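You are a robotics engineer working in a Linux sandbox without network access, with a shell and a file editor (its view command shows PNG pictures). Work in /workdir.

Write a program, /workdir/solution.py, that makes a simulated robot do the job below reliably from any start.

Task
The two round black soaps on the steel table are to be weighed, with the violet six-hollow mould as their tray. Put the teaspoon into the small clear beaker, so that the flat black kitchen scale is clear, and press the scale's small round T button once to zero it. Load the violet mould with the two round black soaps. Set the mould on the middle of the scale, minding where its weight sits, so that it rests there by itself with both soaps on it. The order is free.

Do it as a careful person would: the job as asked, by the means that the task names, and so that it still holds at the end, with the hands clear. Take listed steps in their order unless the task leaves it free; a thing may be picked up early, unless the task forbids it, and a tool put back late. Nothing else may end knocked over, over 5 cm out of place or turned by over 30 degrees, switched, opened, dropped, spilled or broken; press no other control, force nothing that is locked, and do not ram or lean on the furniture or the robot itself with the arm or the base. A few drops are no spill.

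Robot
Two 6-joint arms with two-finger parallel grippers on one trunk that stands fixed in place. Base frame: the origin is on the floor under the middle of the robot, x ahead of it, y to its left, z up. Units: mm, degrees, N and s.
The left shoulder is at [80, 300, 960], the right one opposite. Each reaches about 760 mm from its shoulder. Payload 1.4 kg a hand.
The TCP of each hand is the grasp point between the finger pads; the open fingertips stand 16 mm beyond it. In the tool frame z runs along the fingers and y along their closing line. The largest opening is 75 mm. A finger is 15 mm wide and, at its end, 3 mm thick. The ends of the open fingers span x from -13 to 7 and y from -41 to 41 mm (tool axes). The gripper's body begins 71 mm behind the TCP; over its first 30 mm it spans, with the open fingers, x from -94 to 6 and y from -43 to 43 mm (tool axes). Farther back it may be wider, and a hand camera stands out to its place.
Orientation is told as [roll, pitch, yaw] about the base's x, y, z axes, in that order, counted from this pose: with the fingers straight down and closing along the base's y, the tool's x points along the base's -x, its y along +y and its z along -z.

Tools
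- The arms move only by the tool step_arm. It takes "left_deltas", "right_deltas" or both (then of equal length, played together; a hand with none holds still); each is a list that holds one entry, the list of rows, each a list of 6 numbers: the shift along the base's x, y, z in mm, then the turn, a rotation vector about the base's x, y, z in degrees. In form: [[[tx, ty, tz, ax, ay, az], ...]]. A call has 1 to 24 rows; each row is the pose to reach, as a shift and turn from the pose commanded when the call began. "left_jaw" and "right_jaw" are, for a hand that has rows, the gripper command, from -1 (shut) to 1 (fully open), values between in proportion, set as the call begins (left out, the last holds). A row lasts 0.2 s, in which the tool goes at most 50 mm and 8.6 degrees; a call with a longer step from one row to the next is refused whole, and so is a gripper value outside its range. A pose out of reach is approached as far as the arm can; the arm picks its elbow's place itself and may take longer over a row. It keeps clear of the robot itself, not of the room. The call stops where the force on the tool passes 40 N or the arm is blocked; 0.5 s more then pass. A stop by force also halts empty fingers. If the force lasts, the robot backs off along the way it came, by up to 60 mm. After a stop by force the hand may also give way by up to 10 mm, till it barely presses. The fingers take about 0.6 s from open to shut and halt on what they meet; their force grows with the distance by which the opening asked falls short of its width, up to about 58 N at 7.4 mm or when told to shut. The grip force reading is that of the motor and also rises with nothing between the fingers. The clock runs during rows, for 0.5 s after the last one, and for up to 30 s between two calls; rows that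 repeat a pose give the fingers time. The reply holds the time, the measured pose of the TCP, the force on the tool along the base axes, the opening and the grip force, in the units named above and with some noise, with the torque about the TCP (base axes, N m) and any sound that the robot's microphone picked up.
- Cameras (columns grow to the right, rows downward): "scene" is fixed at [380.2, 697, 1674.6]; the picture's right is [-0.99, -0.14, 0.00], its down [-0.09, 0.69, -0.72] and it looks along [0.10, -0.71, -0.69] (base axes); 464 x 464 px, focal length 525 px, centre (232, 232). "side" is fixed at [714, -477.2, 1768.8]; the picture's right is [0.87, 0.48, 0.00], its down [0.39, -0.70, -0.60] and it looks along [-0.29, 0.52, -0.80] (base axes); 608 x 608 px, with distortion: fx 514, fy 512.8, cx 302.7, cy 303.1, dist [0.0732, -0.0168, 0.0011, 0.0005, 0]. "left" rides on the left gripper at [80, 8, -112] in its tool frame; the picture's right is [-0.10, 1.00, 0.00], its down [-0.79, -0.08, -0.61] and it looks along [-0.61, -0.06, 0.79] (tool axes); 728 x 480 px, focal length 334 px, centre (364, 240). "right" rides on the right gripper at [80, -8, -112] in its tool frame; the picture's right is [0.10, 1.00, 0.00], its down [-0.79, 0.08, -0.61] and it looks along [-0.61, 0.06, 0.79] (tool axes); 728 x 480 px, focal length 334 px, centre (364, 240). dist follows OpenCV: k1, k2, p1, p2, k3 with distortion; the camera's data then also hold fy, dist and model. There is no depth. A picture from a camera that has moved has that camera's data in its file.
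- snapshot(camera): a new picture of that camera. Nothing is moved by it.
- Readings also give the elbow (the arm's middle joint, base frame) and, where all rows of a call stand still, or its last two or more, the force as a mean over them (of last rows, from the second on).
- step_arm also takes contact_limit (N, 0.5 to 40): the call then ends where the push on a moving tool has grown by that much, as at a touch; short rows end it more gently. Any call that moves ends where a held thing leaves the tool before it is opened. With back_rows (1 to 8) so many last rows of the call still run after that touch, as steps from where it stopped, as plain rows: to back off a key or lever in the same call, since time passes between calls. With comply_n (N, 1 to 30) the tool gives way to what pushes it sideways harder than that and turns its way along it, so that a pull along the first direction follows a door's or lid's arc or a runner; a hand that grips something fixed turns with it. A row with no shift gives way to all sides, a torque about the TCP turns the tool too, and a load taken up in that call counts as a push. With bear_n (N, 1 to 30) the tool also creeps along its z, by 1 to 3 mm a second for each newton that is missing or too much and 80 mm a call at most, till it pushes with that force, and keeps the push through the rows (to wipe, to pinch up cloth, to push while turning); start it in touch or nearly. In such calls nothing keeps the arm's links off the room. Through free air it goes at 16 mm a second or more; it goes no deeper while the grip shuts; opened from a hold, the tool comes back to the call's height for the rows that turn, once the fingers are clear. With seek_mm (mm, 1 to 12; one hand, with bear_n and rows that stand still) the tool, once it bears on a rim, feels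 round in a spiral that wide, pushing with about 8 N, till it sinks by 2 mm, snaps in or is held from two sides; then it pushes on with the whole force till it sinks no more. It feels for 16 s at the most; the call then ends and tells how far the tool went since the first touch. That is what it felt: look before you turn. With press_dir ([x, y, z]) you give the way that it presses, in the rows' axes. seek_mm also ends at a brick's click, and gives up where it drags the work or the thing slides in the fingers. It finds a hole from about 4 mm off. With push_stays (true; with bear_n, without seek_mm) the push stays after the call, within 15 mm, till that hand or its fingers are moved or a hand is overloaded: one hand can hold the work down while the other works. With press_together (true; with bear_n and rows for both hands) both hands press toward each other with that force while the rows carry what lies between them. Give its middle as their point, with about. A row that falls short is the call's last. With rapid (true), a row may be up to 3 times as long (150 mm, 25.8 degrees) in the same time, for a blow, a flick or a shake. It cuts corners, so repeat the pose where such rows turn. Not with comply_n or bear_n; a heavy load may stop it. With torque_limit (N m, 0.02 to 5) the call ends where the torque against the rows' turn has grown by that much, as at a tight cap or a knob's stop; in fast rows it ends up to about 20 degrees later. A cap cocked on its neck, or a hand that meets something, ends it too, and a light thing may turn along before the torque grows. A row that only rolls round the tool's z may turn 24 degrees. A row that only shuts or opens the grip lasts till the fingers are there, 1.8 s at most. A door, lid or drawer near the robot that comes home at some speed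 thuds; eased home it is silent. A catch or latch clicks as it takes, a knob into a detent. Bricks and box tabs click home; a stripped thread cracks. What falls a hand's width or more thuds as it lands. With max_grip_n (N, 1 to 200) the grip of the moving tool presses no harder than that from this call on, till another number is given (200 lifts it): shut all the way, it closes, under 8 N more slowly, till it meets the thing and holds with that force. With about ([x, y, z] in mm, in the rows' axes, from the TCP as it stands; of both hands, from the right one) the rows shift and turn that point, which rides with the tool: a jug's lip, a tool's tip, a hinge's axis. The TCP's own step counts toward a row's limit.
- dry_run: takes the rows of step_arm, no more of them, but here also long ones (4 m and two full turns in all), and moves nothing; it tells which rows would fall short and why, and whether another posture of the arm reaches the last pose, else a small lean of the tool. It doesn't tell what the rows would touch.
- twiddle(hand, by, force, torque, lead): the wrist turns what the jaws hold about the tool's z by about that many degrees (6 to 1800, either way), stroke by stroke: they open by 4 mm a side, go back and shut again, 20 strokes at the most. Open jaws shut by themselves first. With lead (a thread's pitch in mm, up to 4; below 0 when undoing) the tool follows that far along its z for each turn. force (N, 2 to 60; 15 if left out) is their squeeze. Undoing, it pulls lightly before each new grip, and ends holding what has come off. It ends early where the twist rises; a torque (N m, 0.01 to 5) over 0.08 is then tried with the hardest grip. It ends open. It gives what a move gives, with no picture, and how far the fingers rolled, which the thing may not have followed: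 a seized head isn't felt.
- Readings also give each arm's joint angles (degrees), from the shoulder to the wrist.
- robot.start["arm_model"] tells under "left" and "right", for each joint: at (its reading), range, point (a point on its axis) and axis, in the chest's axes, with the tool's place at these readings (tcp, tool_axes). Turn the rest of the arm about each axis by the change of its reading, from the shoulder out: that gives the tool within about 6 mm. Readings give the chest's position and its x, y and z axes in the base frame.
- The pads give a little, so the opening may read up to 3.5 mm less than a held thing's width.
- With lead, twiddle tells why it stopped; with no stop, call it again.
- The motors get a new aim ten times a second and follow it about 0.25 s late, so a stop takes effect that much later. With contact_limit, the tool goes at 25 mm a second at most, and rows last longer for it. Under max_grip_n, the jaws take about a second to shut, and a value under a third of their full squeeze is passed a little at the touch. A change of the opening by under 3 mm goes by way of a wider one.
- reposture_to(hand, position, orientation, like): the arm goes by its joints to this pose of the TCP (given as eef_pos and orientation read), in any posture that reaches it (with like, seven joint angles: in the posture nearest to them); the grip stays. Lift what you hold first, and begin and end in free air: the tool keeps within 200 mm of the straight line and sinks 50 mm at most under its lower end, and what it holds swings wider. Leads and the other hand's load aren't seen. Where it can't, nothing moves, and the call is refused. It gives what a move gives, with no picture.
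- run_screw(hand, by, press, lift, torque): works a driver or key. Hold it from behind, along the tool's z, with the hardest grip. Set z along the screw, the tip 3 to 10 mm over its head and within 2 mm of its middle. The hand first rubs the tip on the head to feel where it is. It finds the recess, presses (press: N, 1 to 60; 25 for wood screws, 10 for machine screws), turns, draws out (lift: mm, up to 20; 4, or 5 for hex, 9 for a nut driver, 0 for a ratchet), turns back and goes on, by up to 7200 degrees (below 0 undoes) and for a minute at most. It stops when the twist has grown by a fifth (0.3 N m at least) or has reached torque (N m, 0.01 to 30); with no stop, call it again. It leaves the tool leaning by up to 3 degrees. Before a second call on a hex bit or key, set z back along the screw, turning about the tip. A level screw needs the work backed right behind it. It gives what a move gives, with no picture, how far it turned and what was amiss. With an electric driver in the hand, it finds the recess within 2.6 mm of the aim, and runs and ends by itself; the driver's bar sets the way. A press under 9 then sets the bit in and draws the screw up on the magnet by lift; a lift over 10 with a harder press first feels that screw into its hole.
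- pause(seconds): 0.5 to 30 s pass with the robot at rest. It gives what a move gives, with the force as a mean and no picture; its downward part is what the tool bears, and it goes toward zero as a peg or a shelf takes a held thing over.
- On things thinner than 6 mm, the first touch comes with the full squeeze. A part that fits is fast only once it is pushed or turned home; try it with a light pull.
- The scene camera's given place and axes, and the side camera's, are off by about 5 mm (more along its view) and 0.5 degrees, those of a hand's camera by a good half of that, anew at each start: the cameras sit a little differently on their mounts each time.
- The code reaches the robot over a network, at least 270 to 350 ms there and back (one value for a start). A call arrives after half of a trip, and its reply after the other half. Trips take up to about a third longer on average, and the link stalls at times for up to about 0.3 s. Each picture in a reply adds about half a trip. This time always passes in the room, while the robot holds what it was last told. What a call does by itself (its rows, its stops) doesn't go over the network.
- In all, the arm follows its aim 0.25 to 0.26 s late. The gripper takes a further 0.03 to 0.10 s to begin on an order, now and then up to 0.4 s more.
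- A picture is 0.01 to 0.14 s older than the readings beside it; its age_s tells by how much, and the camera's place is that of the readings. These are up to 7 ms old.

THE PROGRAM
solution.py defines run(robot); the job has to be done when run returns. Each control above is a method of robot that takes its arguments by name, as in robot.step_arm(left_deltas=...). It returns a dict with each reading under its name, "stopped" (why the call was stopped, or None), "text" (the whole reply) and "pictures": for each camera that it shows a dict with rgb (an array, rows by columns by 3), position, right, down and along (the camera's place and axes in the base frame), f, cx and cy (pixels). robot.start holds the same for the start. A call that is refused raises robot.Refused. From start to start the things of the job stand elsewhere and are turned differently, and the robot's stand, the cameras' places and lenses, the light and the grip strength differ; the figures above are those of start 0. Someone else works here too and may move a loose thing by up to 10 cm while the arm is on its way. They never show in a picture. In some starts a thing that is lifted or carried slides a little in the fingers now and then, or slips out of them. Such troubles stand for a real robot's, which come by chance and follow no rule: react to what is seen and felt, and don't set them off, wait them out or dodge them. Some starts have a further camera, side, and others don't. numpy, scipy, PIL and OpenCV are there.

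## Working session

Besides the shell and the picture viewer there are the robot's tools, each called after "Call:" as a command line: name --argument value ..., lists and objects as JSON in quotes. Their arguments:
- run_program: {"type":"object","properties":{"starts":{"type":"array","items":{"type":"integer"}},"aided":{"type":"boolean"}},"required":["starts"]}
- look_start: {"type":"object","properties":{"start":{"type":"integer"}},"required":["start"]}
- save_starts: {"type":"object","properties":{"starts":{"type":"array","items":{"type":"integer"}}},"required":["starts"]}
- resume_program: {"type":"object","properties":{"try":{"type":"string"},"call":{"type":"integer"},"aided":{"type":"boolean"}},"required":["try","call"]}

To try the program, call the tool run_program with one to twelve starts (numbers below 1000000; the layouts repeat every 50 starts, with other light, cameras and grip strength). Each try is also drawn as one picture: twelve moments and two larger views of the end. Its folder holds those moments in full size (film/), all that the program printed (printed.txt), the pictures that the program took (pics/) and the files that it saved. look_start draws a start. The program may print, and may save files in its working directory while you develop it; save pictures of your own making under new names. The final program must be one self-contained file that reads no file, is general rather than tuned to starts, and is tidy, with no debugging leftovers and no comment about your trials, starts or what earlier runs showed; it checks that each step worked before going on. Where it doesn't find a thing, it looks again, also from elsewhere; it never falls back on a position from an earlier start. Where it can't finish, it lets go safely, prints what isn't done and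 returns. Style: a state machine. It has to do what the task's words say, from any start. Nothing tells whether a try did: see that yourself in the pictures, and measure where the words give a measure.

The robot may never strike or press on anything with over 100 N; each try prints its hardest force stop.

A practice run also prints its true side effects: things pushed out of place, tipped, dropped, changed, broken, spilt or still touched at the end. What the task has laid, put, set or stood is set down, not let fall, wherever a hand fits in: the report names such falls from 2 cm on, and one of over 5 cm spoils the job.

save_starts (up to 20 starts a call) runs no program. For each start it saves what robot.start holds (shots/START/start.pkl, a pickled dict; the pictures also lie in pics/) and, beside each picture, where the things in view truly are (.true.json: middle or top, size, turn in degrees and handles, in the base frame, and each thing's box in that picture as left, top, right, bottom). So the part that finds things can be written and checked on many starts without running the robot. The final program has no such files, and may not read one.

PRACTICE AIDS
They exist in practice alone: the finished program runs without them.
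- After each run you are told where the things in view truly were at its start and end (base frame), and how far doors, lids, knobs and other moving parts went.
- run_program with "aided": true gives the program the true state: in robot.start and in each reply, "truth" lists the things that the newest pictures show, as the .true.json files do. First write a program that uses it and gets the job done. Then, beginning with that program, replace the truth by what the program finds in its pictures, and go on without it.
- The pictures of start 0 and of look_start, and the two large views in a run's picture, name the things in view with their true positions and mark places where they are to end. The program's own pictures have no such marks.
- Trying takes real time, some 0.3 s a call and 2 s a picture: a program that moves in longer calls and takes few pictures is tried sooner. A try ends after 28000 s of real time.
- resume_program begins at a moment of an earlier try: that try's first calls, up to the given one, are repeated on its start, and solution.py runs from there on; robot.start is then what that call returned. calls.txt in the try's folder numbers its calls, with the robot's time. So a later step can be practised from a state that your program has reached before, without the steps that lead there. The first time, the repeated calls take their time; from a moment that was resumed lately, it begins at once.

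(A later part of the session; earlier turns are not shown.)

```bash
cd /workdir; cat dev/hang2.py; echo ------; cat dev/hang.py; echo -----; cat dev/t6.py; cat dev/mk.sh
```

```text
from hang import *
def view(run,n,unmask=False):
    v,d=saved(g,run,n)
    if unmask:
        for T,wd,h in d['arms'].values():
            if h:
                keep=v.free.copy(); v.free=np.ones_like(keep); v.hide(v.project(G.apply(T@h[1],G.body_balls('spoon')[:,:3])))
                v.free=(keep|(1-v.free)).astype(np.uint8); v.hide_balls(G.moved_balls(T,G.whole_hand(wd)))
    return v,d
def pack(v): 
    v.feature('light'); return dict(light=v.features['light'].astype(np.float16),free=v.free,cam=v.camera(),focal=v.focal,centre=v.centre,distortion=v.distortion,rgb=cv2.imencode('.jpg',v.rgb.astype(np.uint8))[1])
def unpack(p):
    v=G.View.__new__(G.View); v.__dict__.update(p); v.features={'light':p['light'].astype(np.float32)}; v.camera=lambda x=None,c=p['cam']:c; v.arm=None; return v
if __name__=='__main__':
    H=[];B=[]
    for run,plan,first,ns in hovers('0[2-4]?_start*'):
        if int(run[:3])<24: continue
        F={(x:=view(run,n))[1]['camera']:x[0] for n in first[::-1]}
        V=[view(run,n,True) for n in ns]; d=V[0][1]; h=[a for a in d['arms'].values() if a[2]]
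        t=[x[1]['truth']['teaspoon'][0] for x in V if 'handles' in x[1]['truth'].get('teaspoon',[{}])[0]]
        if not t or not h or any(x[1]['camera'] not in F for x in V): continue
        c=np.array(t[0]['centre']); bowl=c+48*G.unit(c-t[0]['handles'][0])
        H.append(dict(run=run,plan=plan,hand=h[0][0],frame=h[0][2][1],bowl=bowl,beaker=d['places']['beaker'],views={x[1]['camera']:(pack(x[0]),pack(F[x[1]['camera']])) for x in V},
            tb=[x[1]['truth']['beaker'][0]['centre'] for x in V if 'beaker' in x[1]['truth']]))
    for f in sorted(glob.glob('/workdir/runs/0[2-4]?_start*/log.txt')):
        run=f.split('/')[-2]
        if int(run[:3])<24: continue
        L=open(f).read(); P=[(int(a),b) for a,b in re.findall(r'pic (\d+) (\w+)',L)]; fx=[p for p in P if p[1] in('scene','side')]
        F={c:n for n,c in fx[:2][::-1]}; groups=[[n]+([n+1] if (n+1,'side') in fx else []) for n,c in fx[1:] if c=='scene']; seen=set()
        for ns in groups:
            ds=[pickle.load(open(f'/workdir/runs/{run}/v{n:03d}.pkl','rb')) for n in ns]
            if any(a[2] for a in ds[0]['arms'].values()) or 'beaker' not in ds[0]['known']: continue
            t=[d['truth']['teaspoon'][0]['centre'] for d in ds if 'teaspoon' in d['truth']]; b=[d['truth']['beaker'][0]['centre'] for d in ds if 'beaker' in d['truth']]
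            if not t or not b or tuple(t[0]) in seen or max(a[0][0,3] for a in ds[0]['arms'].values())>330: continue
            seen.add(tuple(t[0])); inside=t[0][2]>950 and np.hypot(*np.subtract(t[0],b[0])[:2])<35
            nx=[n for n,c in P if n>ns[-1]][:2]; bk=pickle.load(open(f'/workdir/runs/{run}/v{(nx or ns)[-1]:03d}.pkl','rb'))['places']['beaker']
            if np.hypot(*(bk[:2,3]-b[0][:2]))>14: continue
            B.append(dict(run=run,n=ns[0],inside=inside,spoon=t[0],beaker=bk,views={d['camera']:(pack(view(run,n)[0]),pack(view(run,F[d['camera']])[0])) for n,d in zip(ns,ds)}))
    # the failed try, with the cameras as calibrated in its rerun
    e=[b for b in B if b['run']=='041_start238'][0]; h=[x for x in H if x['run']=='041_start238'][0]
    def swap(views,ns):
        out={}
        for (c,(p,f)),n,n0 in zip(views.items(),ns,('006','007')):
            def L(n): 
                v=G.View.__new__(G.View); v.rgb=cv2.imread(f'/workdir/runs/040_start238/pics/{n}_{c}.png')[...,::-1].astype(np.float32); v.features={}; return dict(light=v.feature('light'),rgb=cv2.imencode('.jpg',v.rgb.astype(np.uint8))[1])
            out[c]=(dict(p,**L(n)),dict(f,**L(n0)))
        return out
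    B.append(dict(e,run='FAIL238',inside=False,spoon=[460,347,907],beaker=G.shifted(e['beaker'],[-19,-11,0]),views=swap(e['views'],('063','064'))))
    H.append(dict(h,run='FAIL238',bowl=np.array([536,301,1039.]),views=swap(h['views'],('053','054'))))
    pickle.dump((H,B),open('/tmp/hang.pkl','wb')); print(len(H),len(B),sum(b['inside'] for b in B))
------
from t6 import *
import re
def tri(d,obs,P=np.array([485,286,990.])):
    A=np.zeros((3,3)); b=np.zeros(3)
    for a,t in obs:
        c=json.load(open(glob.glob(f'{d}/pics/{a}_*.json')[0])); R=np.array([c[k] for k in('right','down','along')]); q=R@(P-c['position']); k=q[2]/c['f']*1.05
        r=G.unit(np.r_[q[:2]/q[2]+(np.array(t)-130)/k/c['f'],1]@R); M=np.eye(3)-np.outer(r,r); A+=M; b+=M@c['position']
    return np.linalg.solve(A,b)
def hovers(pat):
    for f in sorted(glob.glob(f'/workdir/runs/{pat}/log.txt')):
        run=f.split('/')[-2]; L=open(f).read().split('\n'); plan=w=None
        first=[int(m[1]) for l in L if (m:=re.search(r'pic (\d+) (scene|side)',l))][:2]
        for i,l in enumerate(L):
            if 'PLAN' in l: plan=l.split('lean')[1].strip()
            if '= insert_spoon' in l:
                ns=[]
                for x in L[i+1:i+16]:
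                    if '=====' in x or '--' in x or 'jaw' in x: break
                    if m:=re.search(r'pic (\d+) (scene|side)',x): ns.append(int(m[1]))
                if ns: yield run,plan,first,ns[:2]
if __name__=='__main__':
    print('bowl in 238',tri('/workdir/runs/040_start238',[('053',(170,62)),('054',(83,152))]))
    rows=[]
    for run,plan,first,ns in hovers('0[2-4]?_start*'):
        if int(run[:3])<24: continue
        for n in ns:
            d=pickle.load(open(f'/workdir/runs/{run}/v{n:03d}.pkl','rb')); t=d['truth'].get('teaspoon')
            h=[a for a in d['arms'].values() if a[2]]
            if not t or not h or 'handles' not in t[0]: continue
            T,wd,(nm,fr,org)=h[0]; S=T@fr; c=np.array(t[0]['centre']); ax=G.unit(c-t[0]['handles'][0]); bowl=c+48*ax
            off=(bowl-G.apply(S,[48,0,7]))@T[:3,:3]; rows.append((np.linalg.norm((bowl-G.apply(S,[48,0,7]))[:2]),run,plan,wd,off))
            if run=='041_start238': print(run,'bowl',bowl,'tool axes',T[:3,:3].T.round(2).tolist())
            break
    rows.sort(key=lambda r:-r[0]); print(len(rows),np.percentile([r[0] for r in rows],[50,80,90,95]))
    for r in rows[:10]: print(round(r[0]),*r[1:])
-----
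from lib import *
from types import SimpleNamespace as NS
g=load_src(*sorted(os.listdir('/workdir/src'))); G=NS(**g)
def world(n,places):
    w=G.World(NS(start=start(n)))
    for k,T in places.items(): w.put(k,T,.3)
    return w
if __name__=='__main__':
    v,d=saved(g,'029_start23',48)
    w=world(23,{k:d['places'][k] for k in G.THINGS}); w.fallen.add('spoon'); w.faint.add('spoon')
    goal=G.beaker_spot(w,40.); print(goal)
    print(G.plan_beaker(w,goal))
    b=w.place('beaker')
    for sh in ([-16,37,0],[-24,55,0],[-40,90,0],[-150,0,0]):
        w.put('beaker',G.shifted(b,sh))
        try: r=G.plan_spoon(w,[]); print(sh,r[0].hand,r[2],r[4] is None)
        except G.Setback as e: print(sh,e)
#!/bin/bash
cd /workdir; cat src/[a-g]_*.py $@ > solution.py
[ -n "$1" ] && sed -i 's/^        if share < needed or /        self.surprise = float(twist @ inverse(spread) @ twist); self.last = (outline, nudged(camera, twist), found, seen, miss)\n&/' solution.py
python3 -m pyflakes solution.py 2>/dev/null; python3 -c "import solution"
```

```bash
cd /workdir; cat src/b_view.py; cat dev/lib.py; cat dev/debug.py; cat dev/spy.py
```

```text
# ---------------------------------------------------------------- pictures

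FINGER_OUTER = np.array([[7.1, 19.6, -44.5], [7.1, 13.3, -29.5], [7.1, 6.9, -14.5], [7.1, 5.0, -4.5],
                         [7.1, 3.3, 5.5], [7.1, 2.0, 12.5]])
FINGER_INNER = np.array([[-32.0, 0, -21.5], [-24.4, 0, -9.5], [-18.1, 0, 0.5], [-11.0, 0, 8.5], [-6.5, 0, 13.5]])
FINGER_REST = np.array([[7.1, 0, 16], [-6, 0, 16], [7.1, 0, -60], [7.1, 27, -58], [-60, 0, -40]])


def finger_points(points, width, side):
    return (points + [0, width / 2, 0]) * [1, side, 1]


class Edges:
    """Points on a thing's edges. Across each, a feature of the picture falls along the normal
    (a step) or peaks (a ridge). The real edge may lie off them by slack."""

    def __init__(self, points, tangents, normals, feature, ridge=False, weight=1.0, slack=0.0):
        self.points, self.tangents, self.normals = points, unit(tangents), normals
        self.feature, self.ridge, self.weight, self.slack = feature, ridge, weight, slack

    @classmethod
    def chain(cls, corners, normal, feature, step=4.0, **options):
        """Along a polyline; without a normal, the feature falls to the right of a level line."""
        corners = np.asarray(corners, float)
        along = np.r_[0, np.cumsum(np.linalg.norm(np.diff(corners, axis=0), axis=1))]
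        count = max(int(along[-1] / step), 2)
        at = (np.arange(count) + 0.5) * along[-1] / count
        before, points, after = (np.stack([np.interp(at + by, along, column) for column in corners.T], 1)
                                 for by in (-step / 4, 0, step / 4))
        tangents = unit(after - before)
        normals = np.cross(tangents, Z) if normal is None else np.tile(normal, (count, 1))
        return cls(points, tangents, normals, feature, **options)

    def only(self, chosen):
        return Edges(self.points[chosen], self.tangents[chosen], self.normals[chosen],
                     self.feature, self.ridge, self.weight, self.slack)


def ring(centre, radius, first=0.0, last=360.0):
    a = np.radians(np.linspace(first, last, 97))
    return np.asarray(centre, float) + radius * np.stack([np.cos(a), np.sin(a), 0 * a], 1)


def rounded_box(centre, half_x, half_y, radius):
    corners = [ring(np.add(centre, [sx * (half_x - radius), sy * (half_y - radius), 0]), radius, 90 * k, 90 * k + 90)
               for k, (sx, sy) in enumerate(((1, 1), (-1, 1), (-1, -1), (1, -1)))]
    return np.vstack(corners + [corners[0][:1]])


class View:
    """A picture with its camera, whose true pose is a function of the belief."""

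    def __init__(self, name, picture, belief, arm=None):
        self.name, self.belief, self.arm = name, belief, arm
        self.rgb = np.asarray(picture["rgb"])[..., :3].astype(np.float32)
        left, _, right = np.linalg.svd(np.array([picture[k] for k in ("right", "down", "along")], float).T)
        self.given = pose(picture["position"], left @ right)
        self.focal = np.array([picture["f"], picture.get("fy", picture["f"])], float)
        self.centre = np.array([picture["cx"], picture["cy"]], float) - 0.5
        self.distortion = picture.get("dist")
        self.features = {}
        self.free = np.ones(self.rgb.shape[:2], np.uint8)
        if arm is None:
            self.errors = [name]
            if name not in belief.part:
                belief.set(name, 0, [5, 5, 10, 0.5, 0.5, 0.5])
        else:
            if arm.mount is None:
                arm.mount = inverse(arm.reading) @ self.given
            self.q = arm.chain.joints(self.given @ inverse(arm.mount))
            self.width = arm.width
            self.errors = arm.errors + [name + " mount"]

    def on_hand(self, x=None):
        return nudged(self.arm.mount, self.belief.get(self.name + " mount", x))

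    def camera(self, x=None):
        if self.arm is None:
            return self.given @ nudged(np.eye(4), self.belief.get(self.name, x))
        return self.arm.true_pose(self.q, x) @ self.on_hand(x)

    def project(self, points, camera=None):
        camera = self.camera() if camera is None else camera
        d = (points - camera[:3, 3]) @ camera[:3, :3]
        uv = np.where(d[..., 2:] > 5, d[..., :2] / np.maximum(d[..., 2:], 5), 9.0)
        if self.distortion is not None:
            k1, k2, p1, p2, k3 = self.distortion
            u, v = uv[..., 0], uv[..., 1]
            r = np.minimum(u * u + v * v, 1.5)
            gain = 1 + r * (k1 + r * (k2 + r * k3))
            uv = np.stack([u * gain + 2 * p1 * u * v + p2 * (r + 2 * u * u),
                           v * gain + 2 * p2 * u * v + p1 * (r + 2 * v * v)], -1)
        return uv * self.focal + self.centre

    def hide(self, pixels, border=5):
        hull = cv2.convexHull(np.clip(pixels, -3000, 3000).astype(np.int32))
        cv2.fillConvexPoly(self.free, hull, 0)
        cv2.polylines(self.free, [hull], True, 0, 2 * border)

    def hide_balls(self, balls):
        camera = self.camera()
        depths = (balls[:, :3] - camera[:3, 3]) @ camera[:3, 2]
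        for (u, v), depth, radius in zip(self.project(balls[:, :3], camera), depths, balls[:, 3]):
            if depth > 60:
                cv2.circle(self.free, (int(u), int(v)), int((radius + 6) * self.focal[0] / depth), 0, -1)

    def hide_fingers(self):
        for side in (-1, 1):
            points = finger_points(np.vstack([FINGER_OUTER, FINGER_INNER, FINGER_REST]), self.width, side)
            self.hide(self.project(points, self.on_hand()))
        rail = np.array([[x, y, -45] for x in (-92, -120) for y in (-80, 80)] + [[7, -75, -60], [7, 75, -60]])
        self.free[int(self.project(rail, self.on_hand())[:, 1].min()):] = 0

    def sees(self, pixels):
        return self.sample(self.free, pixels, 0) > 0.99

    @staticmethod
    def sample(image, pixels, outside=np.nan):
        return map_coordinates(image, [pixels[..., 1], pixels[..., 0]], np.float32, 1, cval=outside)

    def feature(self, name):
        """A number for each pixel, scaled so that a clear edge steps by about 1. 'dark' is 'light' negated."""
        if name not in self.features:
            r, g, b = cv2.split(cv2.GaussianBlur(self.rgb, (0, 0), 0.8))
            grey, violet = (r + g + b) / 3, np.minimum(r, b)
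            self.features[name] = {
                "violet": lambda: (violet - 0.7 * g) / 40,
                "light": lambda: np.log(grey + 25),
                "dark": lambda: -np.log(grey + 25),
                "black": lambda: -np.log(np.minimum(grey + 4 * np.maximum(violet - g - 6, 0), 170) + 25),
                "orange": lambda: (r - b - 0.25 * r - 12) / 25,
                "green": lambda: np.maximum(g - (r + b) / 2, -12) / 16,
            }[name]()
        return self.features[name]

    def across(self, edges, camera):
        """Where the edge points show, and the edges' normals there."""
        at = self.project(edges.points, camera)
        tangent = unit(self.project(edges.points + 0.3 * edges.tangents, camera) - at)
        normal = tangent[:, ::-1] * [1, -1]
        outward = self.project(edges.points + 0.3 * edges.normals, camera) - at
        return at, normal * np.where((outward * normal).sum(1) < 0, -1, 1)[:, None]

    def measure(self, edges, camera, reach):
        """For each edge point: its slope over the camera's twist, the offset to the picture's edge, its strength."""
        at, normal = self.across(edges, camera)
        s = np.arange(-reach - 3, reach + 3.01, 0.5)
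        pixels = at[:, None] + s[:, None] * normal[:, None]
        profile = np.where(self.sees(pixels), self.sample(self.feature(edges.feature), pixels), np.nan)
        if edges.ridge:
            response = profile[:, 6:-6] - np.maximum(profile[:, :-12], profile[:, 12:])
        else:
            response = profile[:, 4:-8] - profile[:, 8:-4]
        s = s[6:-6]
        visible = np.isfinite(response[:, len(s) // 2])
        response = np.nan_to_num(response)
        k = np.clip((np.sqrt(np.maximum(response, 0)) * np.exp(-0.4 * (s / reach) ** 2)).argmax(1), 1, len(s) - 2)
        a, b, c = (response[np.arange(len(k)), k + j] for j in (-1, 0, 1))
        offset = s[k] + 0.5 * np.clip(0.5 * (a - c) / np.minimum(a - 2 * b + c, -1e-6), -1, 1)
        ray = edges.points - camera[:3, 3]
        d = ray @ camera[:3, :3]
        depth = np.maximum(d[:, 2:], 5)
        pull = normal * self.focal / depth
        pull = np.c_[pull, -(pull * d[:, :2] / depth).sum(1)] @ camera[:3, :3].T
        return (-np.c_[pull, np.radians(np.cross(ray, pull))], offset, np.where(visible, b, np.nan),
                edges.slack * self.focal[0] / depth[:, 0])

    def shift_to_match(self, outline, camera, reach=72):
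        """Coarse search for a camera that is off by some degrees. Gives the twist to try first."""
        best, fields = (-np.inf, None), {}
        for name in {edges.feature for edges in outline}:
            smooth = cv2.GaussianBlur(self.feature(name), (0, 0), 3)
            slopes = np.stack([cv2.Sobel(smooth, cv2.CV_32F, 1, 0), cv2.Sobel(smooth, cv2.CV_32F, 0, 1)]) / 8
            slopes *= self.free / (np.hypot(*slopes) + 0.04)
            fields[name] = np.pad(slopes, ((0, 0), (reach, reach), (reach, reach)))
        for roll in (-6, -3, 0, 3, 6):
            for ahead in (-12, 0, 12):
                twist = np.r_[camera[:3, 2] * ahead, camera[:3, 2] * roll]
                score, spots = np.zeros((reach + 1, reach + 1), np.float32), []
                for edges in outline:
                    at, normal = self.across(edges, nudged(camera, twist))
                    inside = ((at > 0) & (at < np.array(self.free.shape[::-1]) - 1)).all(1)
                    spots.append(at[inside])
                    for (u, v), n in zip(at[inside].astype(int), normal[inside] * edges.weight):
                        patch = fields[edges.feature][:, v:v + 2 * reach + 1:2, u:u + 2 * reach + 1:2]
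                        score -= n[0] * patch[0] + n[1] * patch[1]
                if score.max() > best[0] and score.max() > 0:
                    shift = 2.0 * np.array(np.unravel_index(score.argmax(), score.shape))[::-1] - reach
                    was = np.vstack(spots).mean(0)
                    rays = unit(np.c_[(np.array([was + shift, was]) - self.centre) / self.focal, [1, 1]])
                    best = score.max(), twist + np.r_[0, 0, 0, camera[:3, :3] @ np.degrees(np.cross(*rays))]
        return best[1]

    def scores(self, kind, centre, reach):
        """How well a thing matches at each yaw on a level grid of places round the centre."""
        outline_for, yaws, cell, mark = kind.outline, kind.yaws, kind.cell, kind.mark
        camera = self.camera()
        eye = camera[:3, 3] - centre
        pad = int(max(np.abs(e.points[:, :2]).max() for e in outline_for(eye)) * 1.5 / cell) + 2
        nx, ny = 2 * (np.asarray(reach) / cell).astype(int) + 1
        grid = np.stack(np.meshgrid(np.arange(nx + 2 * pad) - pad - nx // 2, np.arange(ny + 2 * pad) - pad - ny // 2,
                                    [0], indexing="ij"), -1)[:, :, 0] * cell + centre
        blur = max(0.35 * cell * self.focal[0] / np.linalg.norm(eye), 0.3)

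        @lru_cache(None)
        def flat(feature, level):
            pixels = self.project(grid + level * Z, camera)
            return (self.sample(cv2.GaussianBlur(self.feature(feature), (0, 0), blur), pixels, 0),
                    cv2.erode(self.sees(pixels).astype(np.uint8), np.ones((5, 5))))

        @lru_cache(None)
        def response(feature, ridge, level, direction):
            image, seen = flat(feature, level)
            across, along = np.tensordot(spin(2, -direction)[:2, :2], np.mgrid[-5:6, -5:6], 1)

            def strip(offset):
                kernel = np.exp(-0.5 * ((across - offset) / 0.6) ** 2 - 0.5 * (along / 1.8) ** 2)
                return cv2.filter2D(image, -1, kernel / kernel.sum())

            if ridge:
                rise = np.maximum(strip(0) - np.maximum(strip(-3), strip(3)), -0.01)
            else:
                rise = (strip(-1.3) - strip(1.3)) / 5
            return seen * rise / (np.abs(rise) + 0.03)

        total = np.zeros((len(yaws), nx, ny), np.float32)
        for score, R in zip(total, spin(2, yaws)):
            outline = outline_for(eye @ R)
            for edges in outline:
                points, directions = edges.points @ R.T, np.round(heading(edges.normals @ R.T) / 20) % 18 * 20
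                cells = np.round(points[:, :2] / cell).astype(int) + pad
                for (i, j), level, direction in zip(cells, 3 * np.round(points[:, 2] / 3), directions):
                    score += edges.weight * response(edges.feature, edges.ridge, level, direction)[i:i + nx, j:j + ny]
            score /= sum(e.weight * len(e.points) for e in outline)
        if mark:
            feature, height, radius = mark
            disc = cv2.getStructuringElement(cv2.MORPH_ELLIPSE, (2 * int(radius / cell) + 1,) * 2)
            marked = np.clip(cv2.dilate(np.multiply(*flat(feature, height)), disc), 0, 1)
            total *= 0.5 + 0.5 * marked[pad:-pad, pad:-pad]
        return grid[pad:-pad, pad:-pad], total

    def fit(self, outline, relative, names, coarse=False, reach=None, needed=0.6, fewest=25):
        """Match an outline to the picture and, if enough of it is there, let the belief learn from it.

        relative(x) is the camera's pose in the outline's frame. Tells whether it matched."""
        camera = relative(self.belief.x)
        H = self.belief.slope(relative, names)
        spread = H @ self.belief.P @ H.T + np.diag(np.square([0.25, 0.25, 0.25, 0.04, 0.04, 0.04]))
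        twist = self.shift_to_match(outline, camera) if coarse else np.zeros(6)
        if twist is None:
            return False
        reach = reach or (16 if self.arm else 7)
        for width in np.geomspace(reach, 3 if self.arm else 2, 8).round():
            parts = [self.measure(edges, nudged(camera, twist), width) for edges in outline]
            J, offset, strength, slack = (np.concatenate(column) for column in zip(*parts))
            seen = np.isfinite(strength)
            trust = np.clip(np.nan_to_num(strength) / 0.1 - 0.4, 0, 1)
            trust *= np.concatenate([np.full(len(e.points), e.weight) for e in outline])
            weights = trust
            for _ in range(5):
                weights = weights / (max(width / 2, 1.2) ** 2 + (2 * slack) ** 2)
                information, pull = (J.T * weights) @ J, (J.T * weights) @ offset
                change = np.linalg.solve(information + inverse(spread), pull - inverse(spread) @ twist)
                miss = offset - J @ change
                weights = trust / (1 + (miss / np.hypot(max(width / 3, 0.8), slack)) ** 2) ** 2
            twist = twist_between(camera, nudged(nudged(camera, twist), change))
        found = (np.abs(miss) < np.hypot(1.3, slack)) & (np.nan_to_num(strength) > 0.07)
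        share = found.sum() / max(seen.sum(), 1) if found.sum() >= fewest else 0.0
        if share < needed or twist @ inverse(spread) @ twist > 60:
            return False
        self.belief.update(H, spread, twist, information)
        return True

    def fit_fingers(self):
        outline = [Edges.chain(finger_points(points, self.width, side), np.array([0, side * way, 0]), "dark", 2.0)
                   for side in (-1, 1) for points, way in ((FINGER_OUTER, 1), (FINGER_INNER, -1))]
        return self.fit(outline, self.on_hand, [self.name + " mount"], reach=25)

    def fit_thing(self, name, outline, **options):
        return self.fit(outline, lambda x: inverse(place_of(self.belief, name, x)) @ self.camera(x),
                        self.errors + [name, "table"], **options)


def place_of(belief, name, x=None):
    """A thing's frame: its origin is under its middle, on what it stands on."""
    px, py, yaw, height, rise_x, rise_y = belief.get(name, x)
    return pose([px, py, belief.get("table", x)[0] + height], spin(1, -rise_x) @ spin(0, rise_y) @ spin(2, yaw))
import sys,pickle,json,glob,os,numpy as np,cv2
np.set_printoptions(precision=1,suppress=True,linewidth=170)
def load_src(*names):
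    g={}
    exec(compile(''.join(open('/workdir/src/'+n).read() for n in names),'src','exec'),g); return g
def start(n): return pickle.load(open(f'/workdir/shots/{n}/start.pkl','rb'))
def truth(n):
    d={}
    for f in sorted(glob.glob(f'/workdir/shots/{n}/pics/*.true.json')):
        for t in json.load(open(f))['things']:
            L=d.setdefault(t['name'].split()[-1],[])
            if not any(u.get('centre')==t.get('centre') for u in L): L.append(t)
    return d
ALL=[n for n in range(50) if n!=16]
def dataset(g,pattern='/workdir/runs/012_start*/data.pkl'):
    """yields (n, tag, view, true camera, truth) with cameras calibrated on the true mould"""
    from types import SimpleNamespace as NS
    G=NS(**g); HOL=[(x,y) for x in(-40.5,40.5) for y in(-79,0,79)]
    M=[G.Edges.chain(G.rounded_box([0,0,30],86,125.5,12),None,'violet',5)]+[G.Edges.chain(G.ring([x,y,30],33)[::-1],None,'violet',5) for x,y in HOL]
    for f in sorted(glob.glob(pattern)):
        n=int(f.split('start')[1].split('/')[0]); st,D=pickle.load(open(f,'rb')); T=truth(n%50)
        b=G.Belief(); arms={h:G.Arm(NS(start=st),b,h) for h in G.HANDS}; b.set('table',900,[.01]); b.set('mould',[*T['mould'][0]['centre'][:2],0,0],[.01]*4)
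        for h in G.HANDS: G.View(h,st['pictures'][h],b,arms[h]).fit_fingers()
        for cam,tag,r,rd in D:
            for h in G.HANDS: arms[h].read(rd[h])
            if cam in arms: b.fade(cam+' play',.3,G.Arm.PLAY)
            v=G.View(cam,r['pictures'][cam],b,arms.get(cam))
            if cam in arms: v.hide_fingers()
            v.fit_thing('mould',M,coarse=(tag=='first'),reach=None if cam in arms else 12,needed=.45)
            for t in r['truth']:
                k=t['name'].split()[-1]
                if k in('teaspoon','beaker'): T[k]=[t]
            yield n,cam+' '+tag,v,v.camera(),dict(T)
def crop(v,c,centre,r,size=190,lines=()):
    p=v.project(np.array([centre],float),c)[0]; k=size/2/(r*v.focal[0]/max((centre-c[:3,3])@c[:3,2],30))
    M=np.array([[k,0,size/2-p[0]*k],[0,k,size/2-p[1]*k]]); im=cv2.warpAffine(v.rgb[...,::-1].astype(np.uint8),M,(size,size),flags=cv2.INTER_CUBIC)
    for L in lines:
        for q in v.project(L,c)@M[:,:2].T+M[:,2]:
            if (0<=q).all() and (q<size).all(): im[int(q[1]),int(q[0])]=(0,0,255)
    return im
def cached(g,tags=None):
    for n,tag,d,c,T in pickle.load(open('/tmp/views.pkl','rb')):
        if tags and tag not in tags: continue
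        v=g['View'].__new__(g['View']); v.__dict__.update(d); v.rgb=v.rgb.astype(np.float32); v.features={}; v.camera=lambda x=None,c=c: c; v.arm=None
        yield n,tag,v,c,T
def saved(g,run,n):
    d=pickle.load(open(f'/workdir/runs/{run}/v{n:03d}.pkl','rb'))
    v=g['View'].__new__(g['View']); v.__dict__.update({k:d[k] for k in('focal','centre','distortion')}); v.rgb=cv2.imdecode(d['rgb'],1).astype(np.float32); v.free=cv2.imdecode(d['free'],0)
    v.features={}; v.camera=lambda x=None,c=d['cam']: c; v.arm=None
    return v,d
def world_of(g,d,views=()):
    w=g['World'].__new__(g['World']); w.belief=g['Belief'](); w.belief.set('table',900,[.01]); w.arms={}; w.known=set(); w.fallen=set(); w.faint=set()
    for n in g['THINGS']:
        if n in d['places'] and (n in d['known']): w.put(n,d['places'][n],.3)
    for v in views: v.belief=w.belief; v.errors=[]
    return w


# ===== development harness
import pickle, traceback, time as _time
np.set_printoptions(precision=1,suppress=True,linewidth=200)
_L=open('log.txt','w'); _S={'n':0,'t':0,'truth':{},'call':0}
def _log(*a): print(f"{_S['t']:6.1f} c{_S['call']}",*a,file=_L,flush=True)
SPY=False
def wrap(a,p=360.): return (a+p/2)%p-p/2
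_TN={'spoon':'teaspoon'}
def _truth(name,near):
    c=[t for t in _S['truth'].get(_TN.get(name,kind_of(name)),[]) if 'centre' in t]
    return min(c,key=lambda t:np.linalg.norm(np.array(t['centre'])-near)) if c else None
class _R:
    def __init__(s,r): s.r=r; s.start=r.start; s.Refused=r.Refused
    def snapshot(s,camera):
        r=s.r.snapshot(camera=camera); _S['n']+=1; _S['call']+=1; _S['truth']={}
        for t in r.get('truth',[]): _S['truth'].setdefault(t['name'].split()[-1],[]).append(t)
        return r
    def step_arm(s,**k):
        r=s.r.step_arm(**k); _S['t']=r['t']; _S['call']+=1
        x=[l for l in r['text'].split('\n') if any(w in l for w in('heard','reach','short'))]
        if x or r['stopped']: _log('   !!',r['stopped'],x)
        return r
def _wrap(cls,name,after=None,before=None):
    f=getattr(cls,name)
    def g(s,*a,**k):
        if before: before(s,*a,**k)
        r=f(s,*a,**k)
        if after: after(s,r,*a,**k)
        return r
    g.__name__=name; setattr(cls,name,g)
for _n in [n for n,f in vars(Job).items() if callable(f) and n not in('__init__','run','choose','mould_is_set','beaker_in_the_way','undone','clear_hands')]:
    _wrap(Job,_n,before=lambda s,*a,_n=_n,**k:_log('=====',_n,_S.get('why','') if _n=='recover' else ''))
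_pr=print
def print(*a,**k):
    if 'file' not in k: _S['why']=str(a[0]).split(': ',1)[-1]
    _pr(*a,**k)
_wrap(World,'spoon_shows_in_beaker',lambda w,r:_log('   in beaker',r))
_wrap(World,'spot_spoon',lambda w,r:_log('   spot_spoon',r,*([w.place('spoon')[:3,3],round(heading(w.place('spoon')[:3,0])),_truth('spoon',0)] if r else [])))
for _n in ('find','take','carry','set_down','calibrate'):
    _wrap(Worker,_n,before=lambda s,*a,_n=_n,**k:_log(' --',_n,*[x.hand if isinstance(x,Arm) else x for x in a if isinstance(x,(str,Arm))]))
def _moved(s,r,path,**k):
    T=s.true_pose(); m=twist_between(s.chain.tool(path[-1]),s.reading)
    _log(f'   {s.hand[0]} {len(path)}r',T[:3,3].round(),f'tilt {np.degrees(np.arccos(-T[2,2])):.0f} miss',m[:3],f'{np.linalg.norm(m[3:]):.1f} w {s.width} F {np.linalg.norm(s.reply[s.hand+"_force"]):.0f} mg {s.chain.margin(path).min():.0f}','T' if k.get('touching') else '',*([np.round(x,1) for x in(path[-1]-s.q,s.lag)] if abs(m[:3]).max()>9 else []))
_wrap(Arm,'follow',_moved)
def _spy(s,r,*a,**k):
    if s.held and 'truth' in s.robot.start:
        s.robot.snapshot(camera='side'); T=s.true_pose()@s.held.frame; c=apply(T,[0,0,SIZES[kind_of(s.held.name)][3]/2]); t=_truth(s.held.name,c)
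        if t: _log('      held',s.held.name,'in hand off',(np.array(t['centre'])-c)@T[:3,:3],'yaw',t.get('yaw'),round(heading(T[:3,0])),'tilt',t.get('tilt'),round(np.degrees(np.arccos(T[2,2]))),'w',s.width)
if SPY: _wrap(Arm,"step",_spy)
_wrap(Arm,'set_jaw',lambda s,r,w,**k:_log(f'   {s.hand[0]} jaw {w} -> {s.width}'))
def _pic(w,v,camera):
    v.n=_S['n']; _log(f'  pic {v.n} {camera}')
    pickle.dump(dict(camera=camera,cam=v.camera(),rgb=cv2.imencode('.jpg',v.rgb.astype(np.uint8),[1,95])[1],free=cv2.imencode('.png',v.free)[1],focal=v.focal,centre=v.centre,distortion=v.distortion,truth=_S['truth'],
        places={n:w.place(n) for n in THINGS if n in w.belief.part},known=set(w.known),arms={h:(a.true_pose(),a.width,a.held and tuple(a.held)) for h,a in w.arms.items()}),open(f'v{v.n:03d}.pkl','wb'))
_wrap(World,'picture',_pic)
def _tr(w,r,v,name,**k):
    if not hasattr(v,'last'): return
    o,c,found,seen,miss=v.last; del v.last
    if seen.sum()<12: return
    P=w.place(name); t=_truth(name,P[:3,3]); e=''
    if t: e=f"err {P[:2,3]-t['centre'][:2]}"+(f" {wrap(heading(P[:3,0])-t['yaw'],360 if name=='spoon' else 90):.0f}" if name in('spoon','mould','scale') else '')
    _log(f"      {'ok ' if r else 'NO '}{name} {found.sum()}/{seen.sum()}={found.sum()/seen.sum():.2f} s{v.surprise:.0f} {e}")
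_wrap(World,'track',_tr)
_wrap(World,'candidates',lambda w,r,v,name,*a:_log('      cand',name,[(round(float(s),2),T[:3,3].round().tolist()) for s,T,_ in r[:3]]))
_ps=plan_spoon
def plan_spoon(w,*a):
    r=_ps(w,*a)
    if not r: return r
    G=spoon_holds(False)[0]; k=np.abs(G-r[3]).sum((1,2)).argmin(); c=combinations([-5, -20, -30, -40], [0, 180], np.linspace(-20, 55, 11), np.arange(-20, 21, 10))
    _log('   PLAN along,flip,pitch,lean',[int(x[k]) for x in c],'skew',round(twist_between(r[3],r[1])[5]),'relay' if r[4] is not None else '','over' if w.overturned('spoon') else ''); return r
def run(robot):
    try: Job(_R(robot)).run()
    except Exception: _log(traceback.format_exc()); print(traceback.format_exc()[-700:])
    _log('end')
_wrap(World,'first_place',lambda w,r,n:_log('   HOME',r,w.place(n)[:2,3]))

def _spy2(s,r,*a,**k):
    if s.held and s.held.name=='spoon' and 'truth' in s.robot.start:
        s.robot.snapshot(camera='side'); T=s.true_pose()@s.held.frame; c=apply(T,[0,0,7]); t=_truth('spoon',c)
        if t: _log('      held off',(np.array(t['centre'])-c)@T[:3,:3],{k:t[k] for k in t if k not in('name','box','size','centre')},'x',T[:3,0].round(2).tolist(),'w',s.width)
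_wrap(Arm,"step",_spy2)
Job.load_soap=lambda s:None
```

```bash
cd /workdir; cat src/a_core.py src/c_room.py
```

```text
"""Weigh two soaps in their mould: clear the scale, zero it, load the mould and set it on the pan.

Units are mm, degrees and N. Poses are 4 x 4 matrices in the base frame.
"""
from collections import Counter, namedtuple
from functools import lru_cache, partial
from itertools import product

import cv2
import numpy as np
from scipy.ndimage import map_coordinates
from scipy.optimize import linprog

HANDS = ("left", "right")
X, Y, Z = np.eye(3)
NO_LOAD = (0.0, np.zeros(3))


class Setback(Exception):
    """A step did not work out. Names the things whose places are in doubt since."""

    def __init__(self, why, *doubted):
        super().__init__(why)
        self.doubted = doubted


# ---------------------------------------------------------------- geometry

def unit(v):
    return v / (np.linalg.norm(v, axis=-1, keepdims=True) + 1e-12)


def heading(v):
    return np.degrees(np.arctan2(v[..., 1], v[..., 0]))


def spin(axis, angle):
    """Rotations about the base axis 0, 1 or 2; the angle may be an array."""
    a = np.radians(np.asarray(angle, float))
    i, j = (axis + 1) % 3, (axis + 2) % 3
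    R = np.zeros(a.shape + (3, 3))
    R[..., axis, axis] = 1
    R[..., i, i] = R[..., j, j] = np.cos(a)
    R[..., j, i] = np.sin(a)
    R[..., i, j] = -np.sin(a)
    return R


def turn(vector):
    return cv2.Rodrigues(np.radians(np.asarray(vector, float)))[0]


def turn_vector(R):
    w = np.array([R[2, 1] - R[1, 2], R[0, 2] - R[2, 0], R[1, 0] - R[0, 1]]) / 2
    return unit(w) * np.degrees(np.arctan2(np.linalg.norm(w), (np.trace(R) - 1) / 2))


def pose(p=(0, 0, 0), R=np.eye(3)):
    p, R = np.asarray(p, float), np.asarray(R, float)
    T = np.zeros(np.broadcast_shapes(p.shape[:-1], R.shape[:-2]) + (4, 4))
    T[..., :3, :3], T[..., :3, 3], T[..., 3, 3] = R, p, 1
    return T


def inverse(T):
    return np.linalg.inv(T)


def apply(T, points):
    return np.asarray(points, float) @ np.swapaxes(T[..., :3, :3], -1, -2) + (
        T[..., None, :3, 3] if np.ndim(points) > 1 else T[..., :3, 3])


def shifted(T, shift):
    return pose(T[..., :3, 3] + shift, T[..., :3, :3])


def nudged(T, twist):
    """T shifted and turned (about its own origin) along the base axes."""
    return pose(T[..., :3, 3] + twist[:3], turn(twist[3:]) @ T[..., :3, :3])


def twist_between(A, B):
    return np.r_[B[:3, 3] - A[:3, 3], turn_vector(B[:3, :3] @ A[:3, :3].T)]


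def poses_between(A, B, count):
    return np.array([nudged(A, twist_between(A, B) * share) for share in np.linspace(0, 1, count)])


def length(twist):
    """How long a move is, in mm of shift or in as much turn as takes the same time."""
    return max(np.linalg.norm(twist[:3]), 5.5 * np.linalg.norm(twist[3:]))


def pinch(point, R, inner):
    """The pose with the turn R that brings one of its own points to the given point."""
    return pose(point - (R @ np.asarray(inner, float)[..., None])[..., 0], R)


def hand_turn(azimuth, tilt, roll=0.0):
    """Fingers leaning by tilt from straight down toward azimuth, rolled about their length."""
    return spin(2, azimuth) @ spin(1, 180 - np.asarray(tilt, float)) @ spin(2, roll)


# ---------------------------------------------------------------- the arm's kinematics

class Chain:
    """Closed-form kinematics: base yaw, three pitch joints, side swing and roll."""

    def __init__(self, start, hand):
        model = start["arm_model"][hand]
        used = [i for i, axis in enumerate(model["axis"]) if np.any(axis)]
        points = np.array(model["point"])[used] + start["chest position"]
        axes = unit(np.array(model["axis"])[used])
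        tool = pose(np.add(model["tcp"], start["chest position"]), np.array(model["tool_axes"]).T)
        wrist = points[5] + axes[5] * ((points[4] - points[5]) @ axes[5])
        self.base = np.r_[points[0, :2], points[1, 2]]
        self.offset = np.linalg.norm(points[1, :2] - points[0, :2])
        self.links = np.linalg.norm(np.diff([points[1], points[2], points[3], wrist], axis=0), axis=1)
        self.wrist = apply(inverse(tool), wrist) * [1, 0, 1]
        q = self.joints(tool)
        self.limits = np.array(model["range"])[used] + (q - np.array(model["at"])[used])[:, None]
        spans = np.diff(self.limits[4:]) / 2
        self.limits[0], self.limits[2, 0], self.limits[4:] = (-120, 120), 10, np.hstack([-spans, spans])

    def skeleton(self, q):
        """Shoulder, elbow, wrist pitch joint and wrist centre."""
        pitch = np.radians(np.cumsum(q[..., 1:4], axis=-1))
        zero = np.zeros(q.shape[:-1] + (1,))
        out = self.offset + np.concatenate([zero, np.cumsum(self.links * np.sin(pitch), -1)], -1)
        up = np.concatenate([zero, np.cumsum(self.links * np.cos(pitch), -1)], -1)
        yaw = np.radians(q[..., :1])
        return self.base + np.stack([out * np.cos(yaw), out * np.sin(yaw), up], -1)

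    def tool(self, q):
        R = spin(2, q[..., 0]) @ spin(1, q[..., 1:4].sum(-1)) @ spin(0, q[..., 4]) @ spin(2, q[..., 5])
        return pose(self.skeleton(q)[..., 3, :] - R @ self.wrist, R)

    def joints(self, T):
        w = apply(T, self.wrist) - self.base
        yaw = heading(w)
        M = spin(2, -yaw) @ T[..., :3, :3]
        pitch = np.arctan2(M[..., 0, 2], M[..., 2, 2])
        pitch = np.where(pitch < -1, pitch + 2 * np.pi, pitch)
        a, b, c = self.links
        out = np.hypot(w[..., 0], w[..., 1]) - self.offset - c * np.sin(pitch)
        up = w[..., 2] - c * np.cos(pitch)
        bend = (out ** 2 + up ** 2 - a * a - b * b) / (2 * a * b)
        elbow = np.arccos(np.clip(bend, -1, 1))
        shoulder = np.arctan2(out, up) - np.arctan2(b * np.sin(elbow), a + b * np.cos(elbow))
        side = -np.arcsin(np.clip(M[..., 1, 2], -1, 1))
        roll = np.arctan2(M[..., 1, 0], M[..., 1, 1])
        elbow_or_gap = np.where(bend > 1, 1 - bend, elbow)
        return np.stack([yaw, *np.degrees([shoulder, elbow_or_gap, pitch - shoulder - elbow, side, roll])], -1)

    def within(self, q, margin):
        return np.clip(q, self.limits[:, 0] + margin, self.limits[:, 1] - margin)

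    def margin(self, q):
        """Degrees left to the nearest joint limit; a nearly straight elbow counts as near."""
        room = np.minimum(q - self.limits[:, 0], self.limits[:, 1] - q)
        return (room * [1, 1, 0.4, 1, 1, 1]).min(-1)


# ---------------------------------------------------------------- what is believed about the world

class Belief:
    """A Kalman filter over the errors of arms and cameras and the poses of the things."""

    def __init__(self):
        self.x, self.P, self.part = np.zeros(0), np.zeros((0, 0)), {}

    def set(self, name, mean, sigma):
        if name not in self.part:
            self.part[name] = np.arange(len(self.x), len(self.x) + len(sigma))
            self.x = np.pad(self.x, (0, len(sigma)))
            self.P = np.pad(self.P, (0, len(sigma)))
        i = self.part[name]
        self.x[i] = mean
        self.P[i, :] = self.P[:, i] = 0
        self.P[i, i] = np.square(sigma)

    def get(self, name, x=None):
        return (self.x if x is None else x)[self.part[name]]

    def fade(self, name, keep, sigma):
        i = self.part[name]
        self.x[i] *= keep
        self.P[i, :] *= keep
        self.P[:, i] *= keep
        self.P[i, i] += (1 - keep ** 2) * np.square(sigma)

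    def loosen(self, name, sigma):
        i = self.part[name][:len(sigma)]
        self.P[i, i] += np.square(sigma)

    def slope(self, function, names):
        """Jacobian of a pose-valued function of the state, as twists."""
        H, T = np.zeros((6, len(self.x))), function(self.x)
        for i in np.concatenate([self.part[name] for name in names]):
            x = self.x.copy()
            x[i] += 0.01
            H[:, i] = twist_between(T, function(x)) / 0.01
        return H

    def update(self, H, spread, twist, information):
        gain = self.P @ H.T @ inverse(spread)
        self.x = self.x + gain @ twist
        self.P = self.P - gain @ (spread - inverse(information + inverse(spread))) @ gain.T
        self.P = (self.P + self.P.T) / 2


class Arm:
    """One arm: where its hand truly is, and moves that make up for the friction of its joints."""

    FRICTION = np.array([0.18, 0.55, 0.42, 0.36, 0.28, 0.26])
    STIFFNESS = np.array([80.0, 80, 80, 10, 10, 10])
    PLAY = [0.6, 0.6, 0.6, 0.1, 0.1, 0.12]
    SAG = [0.7, 0.7, 1.6, 1.0]

    def __init__(self, robot, belief, hand):
        self.robot, self.belief, self.hand = robot, belief, hand
        self.chain = Chain(robot.start, hand)
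        self.read(robot.start)
        self.aim, self.lag = self.q, np.zeros(6)
        self.load, self.held, self.parked = NO_LOAD, None, False
        self.mount, self.reply, self.clicks = None, None, 0
        belief.set(hand + " joints", 0, [1.0, 1.0, 1.0, 2.0, 2.2, 2.8])
        belief.set(hand + " base", 0, [4, 4, 3, 0.3, 0.3, 0.1])
        belief.set(hand + " sag", self.SAG, [0.6, 1.0, 1.0, 1.0])
        belief.set(hand + " tool", 0, [1.5, 1.5, 1.5])
        belief.set(hand + " play", 0, self.PLAY)
        belief.set(hand + " mount", 0, [3, 3, 3, 0.25, 0.25, 0.25])
        self.errors = [hand + part for part in (" joints", " base", " sag", " tool", " play")]

    def read(self, reply):
        roll, pitch, yaw = reply[self.hand + "_orientation"]
        self.reading = pose(reply[self.hand + "_eef_pos"],
                            spin(2, yaw) @ spin(1, pitch) @ spin(0, roll) @ spin(1, 180))
        self.q = self.chain.joints(self.reading)
        self.width = reply[self.hand + "_gripper_width"]

    def true_pose(self, q=None, x=None):
        q = self.q if q is None else q
        joints, base, sag, tool, play = (self.belief.get(name, x) for name in self.errors)
        arms = apply(self.chain.tool(q), [-43, 0, -110])[..., None, :] - self.chain.skeleton(q)
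        plane = spin(2, q[..., 0])
        swing_axis = (plane @ spin(1, q[..., 1:4].sum(-1)))[..., 0]
        bend = np.zeros(q.shape)
        bend[..., 1:4] = (arms[..., :3, :] * plane[..., None, :, 0]).sum(-1) / [1000, 1000, 200] * sag[:3]
        bend[..., 4] = (np.cross(arms[..., 3, :], -Z) * swing_axis).sum(-1) / 200 * sag[3]
        T = shifted(self.chain.tool(q + joints + bend), -self.chain.base)
        return nudged(pose(self.chain.base + base[:3], turn(base[3:])) @ T @ pose(tool), play)

    def joints_for(self, target, rounds=3):
        """The joint readings at which the hand truly is at the target."""
        q = self.chain.joints(target)
        for _ in range(rounds):
            q = self.chain.joints(target @ inverse(self.true_pose(q)) @ self.chain.tool(q))
        return q

    def margin(self, targets):
        return self.chain.margin(self.joints_for(targets, 1))

    def raised(self, T, height, margin=4.0):
        """The pose T higher up, and drawn in toward the shoulder as far as the joints ask for."""
        inward = unit((self.chain.base - T[:3, 3]) * [1, 1, 0])
        poses = shifted(T, height * Z + np.arange(0, 2 * height, 3)[:, None] * inward)
        return poses[np.minimum(self.margin(poses), margin).argmax()]

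    def step(self, rows, **options):
        if "jaw" in options:
            options[self.hand + "_jaw"] = float(np.clip(options.pop("jaw") / 37.5 - 1, -1, 1))
        before, self.parked = self.reading, False
        self.reply = self.robot.step_arm(**{self.hand + "_deltas": [np.round(rows, 3).tolist()]}, **options)
        self.read(self.reply)
        self.clicks += "click" in self.reply["text"]
        way = twist_between(before, self.reading)
        keep = np.exp(-(np.linalg.norm(way[:3]) + 4 * np.linalg.norm(way[3:])) / 150)
        self.belief.fade(self.hand + " play", keep, self.PLAY)
        return self.reply["stopped"]

    def droop(self, q):
        """How far the load in the hand bends each joint."""
        weight, centre = self.load
        steps = np.vstack([np.zeros(6), np.eye(6) * 0.01])
        heights = apply(self.chain.tool(q + steps), centre)[:, 2]
        return weight * np.degrees(np.degrees((heights[1:] - heights[0]) / 10)) / self.STIFFNESS

    def rows_to(self, aims):
        """The aims, with more between them where a step is too long for one row."""
        rows = [self.aim]
        for aim in aims:
            way = twist_between(*self.chain.tool(np.array([rows[-1], aim])))
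            rows += list(np.linspace(rows[-1], aim, int(length(way) / 44) + 2)[1:])
        return rows[1:]

    def follow(self, path, touching=False, **options):
        """Play joint readings, one a row. Tells why the arm was stopped, if it was.

        Each joint is sent ahead by its friction and its droop. What still remains
        in free air is made up for from then on."""
        last, lag, aims = self.q, self.lag, []
        for q in path:
            share = np.clip((q - last) / 0.08, -1, 1)
            lag, last = lag + share ** 2 * (np.sign(share) * self.FRICTION - lag), q
            aims.append(self.chain.within(q + lag + self.droop(q), 1.0))
        aims = self.rows_to(aims)
        for first in range(0, len(aims), 23):
            part, begin = aims[first:first + 23], self.chain.tool(self.aim)
            stopped = self.step([twist_between(begin, self.chain.tool(aim)) for aim in part + part[-1:]], **options)
            if stopped:
                self.aim, self.lag = self.q, np.zeros(6)
                return stopped
            self.aim = part[-1]
        lag = self.aim - self.droop(self.q) - self.q
        self.lag = np.clip(lag, -self.FRICTION, self.FRICTION)
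        if not touching:
            self.aim = self.aim - 0.8 * (lag - self.lag)
        return None

    def line_to(self, target, speed):
        """Joint readings along the straight way to a true pose, at so many mm a row."""
        begin, end = self.reading, self.joints_for(target)
        if self.chain.margin(end) < -4:
            raise Setback(f"the {self.hand} hand does not reach that far")
        end = self.chain.tool(end)
        return self.chain.joints(poses_between(begin, end, int(length(twist_between(begin, end)) / speed) + 2)[1:])

    def go(self, path, **options):
        stopped = self.follow(path, **options)
        if stopped:
            raise Setback(f"the {self.hand} arm was stopped: {stopped}")

    def move(self, target, speed, **options):
        self.go(self.line_to(target, speed), **options)

    def settle(self, target, speed=20.0, within=1.2):
        for _ in range(4):
            self.move(target, speed)
            miss = twist_between(self.true_pose(), target)
            if np.linalg.norm(miss[:3]) < within and np.linalg.norm(miss[3:]) < 1.2:
                break

    def set_jaw(self, width, **options):
        self.step([np.zeros(6)] * 5, jaw=width, **options)


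# ---------------------------------------------------------------- keeping clear

#         half length, half width, corner radius, height
SIZES = {"scale": (110, 85, 20, 18), "mould": (86, 125.5, 12, 30), "beaker": (37, 37, 37, 95),
         "soap": (32.5, 32.5, 32.5, 24), "spoon": (70, 14, 14, 14), "handle": (58, 58, 58, 135)}
HOLLOWED = {"beaker": {"wall": 4}, "handle": {"floor": 90}}


def gap_to(size, points, wall=np.inf, floor=-np.inf):
    """Signed distance from points, in a thing's frame, to the upright prism that holds it, or to its wall."""
    half_x, half_y, radius, height = size
    dx, dy = np.abs(points[..., 0]) - half_x + radius, np.abs(points[..., 1]) - half_y + radius
    aside = np.hypot(np.maximum(dx, 0), np.maximum(dy, 0)) + np.minimum(np.maximum(dx, dy), 0) - radius
    aside, above = np.maximum(aside, -aside - wall), np.maximum(points[..., 2] - height, floor - points[..., 2])
    return np.hypot(np.maximum(aside, 0), np.maximum(above, 0)) + np.minimum(np.maximum(aside, above), 0)


def beads(first, last, count):
    """A row of balls, each given as x, y, z, radius."""
    return np.linspace(first, last, count)


def fingertip_balls(width):
    return np.array([[x, side * (width / 2 + 1.5), z, 1.5] for side in (-1, 1)
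                     for x, z in ((5.5, 14.5), (-5, 14.5), (5.5, 2), (-15, 2))])


def hand_balls(width):
    """The hand behind its fingertips, with its camera and wrist."""
    half = width / 2
    side = np.vstack([beads([4, half + 3, -10, 3], [-2, half + 13, -52, 10], 4),
                      beads([-21, half + 3, -10, 3], [-30, half + 5, -22, 4], 2),
                      beads([-45, half + 6, -34, 6], [-84, half + 8, -56, 10], 3),
                      beads([-14, 28, -78, 22], [-74, 28, -78, 22], 3)])
    return np.vstack([side, side * [1, -1, 1, 1], beads([-44, 0, -115, 45], [-44, 0, -175, 48], 2),
                      beads([25, 0, -102, 9], [62, 0, -112, 9], 3), beads([88, -6, -118, 15], [88, 6, -118, 15], 2)])


class Room:
    """The table and the things on it, each a frame and a kind."""

    def __init__(self, table, solids):
        self.table, self.solids = table, [(inverse(frame), kind) for frame, kind in solids]

    def distance(self, points):
        least = points[..., 2] - self.table
        for into, kind in self.solids:
            inside = points @ into[:3, :3].T + into[:3, 3]
            least = np.minimum(least, gap_to(SIZES[kind], inside, **HOLLOWED.get(kind, {})))
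        return least

    def gap(self, T, balls):
        """Least distance to anything from balls that ride on the poses T."""
        return (self.distance(apply(T, balls[:, :3])) - balls[:, 3]).min(-1)


def moved_balls(T, balls):
    return np.c_[apply(T, balls[:, :3]), balls[:, 3]]


def combinations(*choices):
    return [column.ravel() for column in np.meshgrid(*choices, indexing="ij")]


def whole_hand(width):
    return np.vstack([fingertip_balls(width), hand_balls(width)])


def joint_line(arm, first, last, speed):
    """Joint readings after first up to last, at about so many mm a row."""
    poses = arm.chain.tool(np.linspace(first, last, 9))
    longest = max(length(twist_between(a, b)) for a, b in zip(poses, poses[1:]))
    return np.linspace(first, last, int(8 * longest / speed) + 2)[1:]


def route(arm, goal, room, balls, speed):
    """The joint readings along the shortest way to a true pose that keeps well clear."""
    def stops(T):
        return [[]] + [[arm.chain.within(arm.joints_for(arm.raised(T, by)), 2.5)] for by in (30, 60, 110, 180)]

    end, best = arm.chain.within(arm.joints_for(goal), 1.5), (-np.inf, None)
    for first, second in product(stops(arm.true_pose()), stops(goal)):
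        corners = [arm.q, *first, *second, end]
        path = np.vstack([joint_line(arm, a, b, speed) for a, b in zip(corners, corners[1:])])
        gaps = room.gap(arm.true_pose(np.vstack([arm.q, path])), balls)
        steps = np.arange(len(gaps))
        wanted = np.minimum(28, np.minimum(gaps[0] + 8 * steps, gaps[-1] + 8 * steps[::-1]))
        merit = (gaps - wanted).min() - 0.15 * len(path)
        if merit > best[0]:
            best = merit, path
    return best[1]


def strain(arm, room, balls, *poses):
    """For each set of hand poses: 0 if all are easy, more near a joint's end or a thing, inf if one can't be."""
    margin = np.min([arm.margin(T) for T in poses], 0)
    gap, near = np.zeros(margin.shape), margin > 2
    gap[near] = np.min([room.gap(T[near], balls) for T in poses], 0)
    return np.where(gap > 2, np.maximum(8 - margin, 0) + np.maximum(10 - gap, 0), np.inf)


def viewpoint(arm, point, room, balls, swing, distance):
    """A hand pose whose camera has the point in the clear part of its picture, from about swing to the side."""
    turned, tilt, away = combinations(np.arange(-60, 61, 15), np.arange(0, 46, 5), distance + np.arange(-40, 281, 40))
    R = hand_turn(heading(point - arm.chain.base) + turned, tilt)
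    T = pinch(point, R, [80, 0, -112] + away[:, None] * unit(np.array([-0.35, 0, 1])))
    cost = np.abs(turned - swing) * 0.6 + np.abs(tilt - 12) + np.abs(away - distance) * 0.15
    cost += 50 * np.maximum(5 - arm.margin(T), 0) + 10 * np.maximum(35 - room.gap(T, balls), 0)
    return T[cost.argmin()]
```

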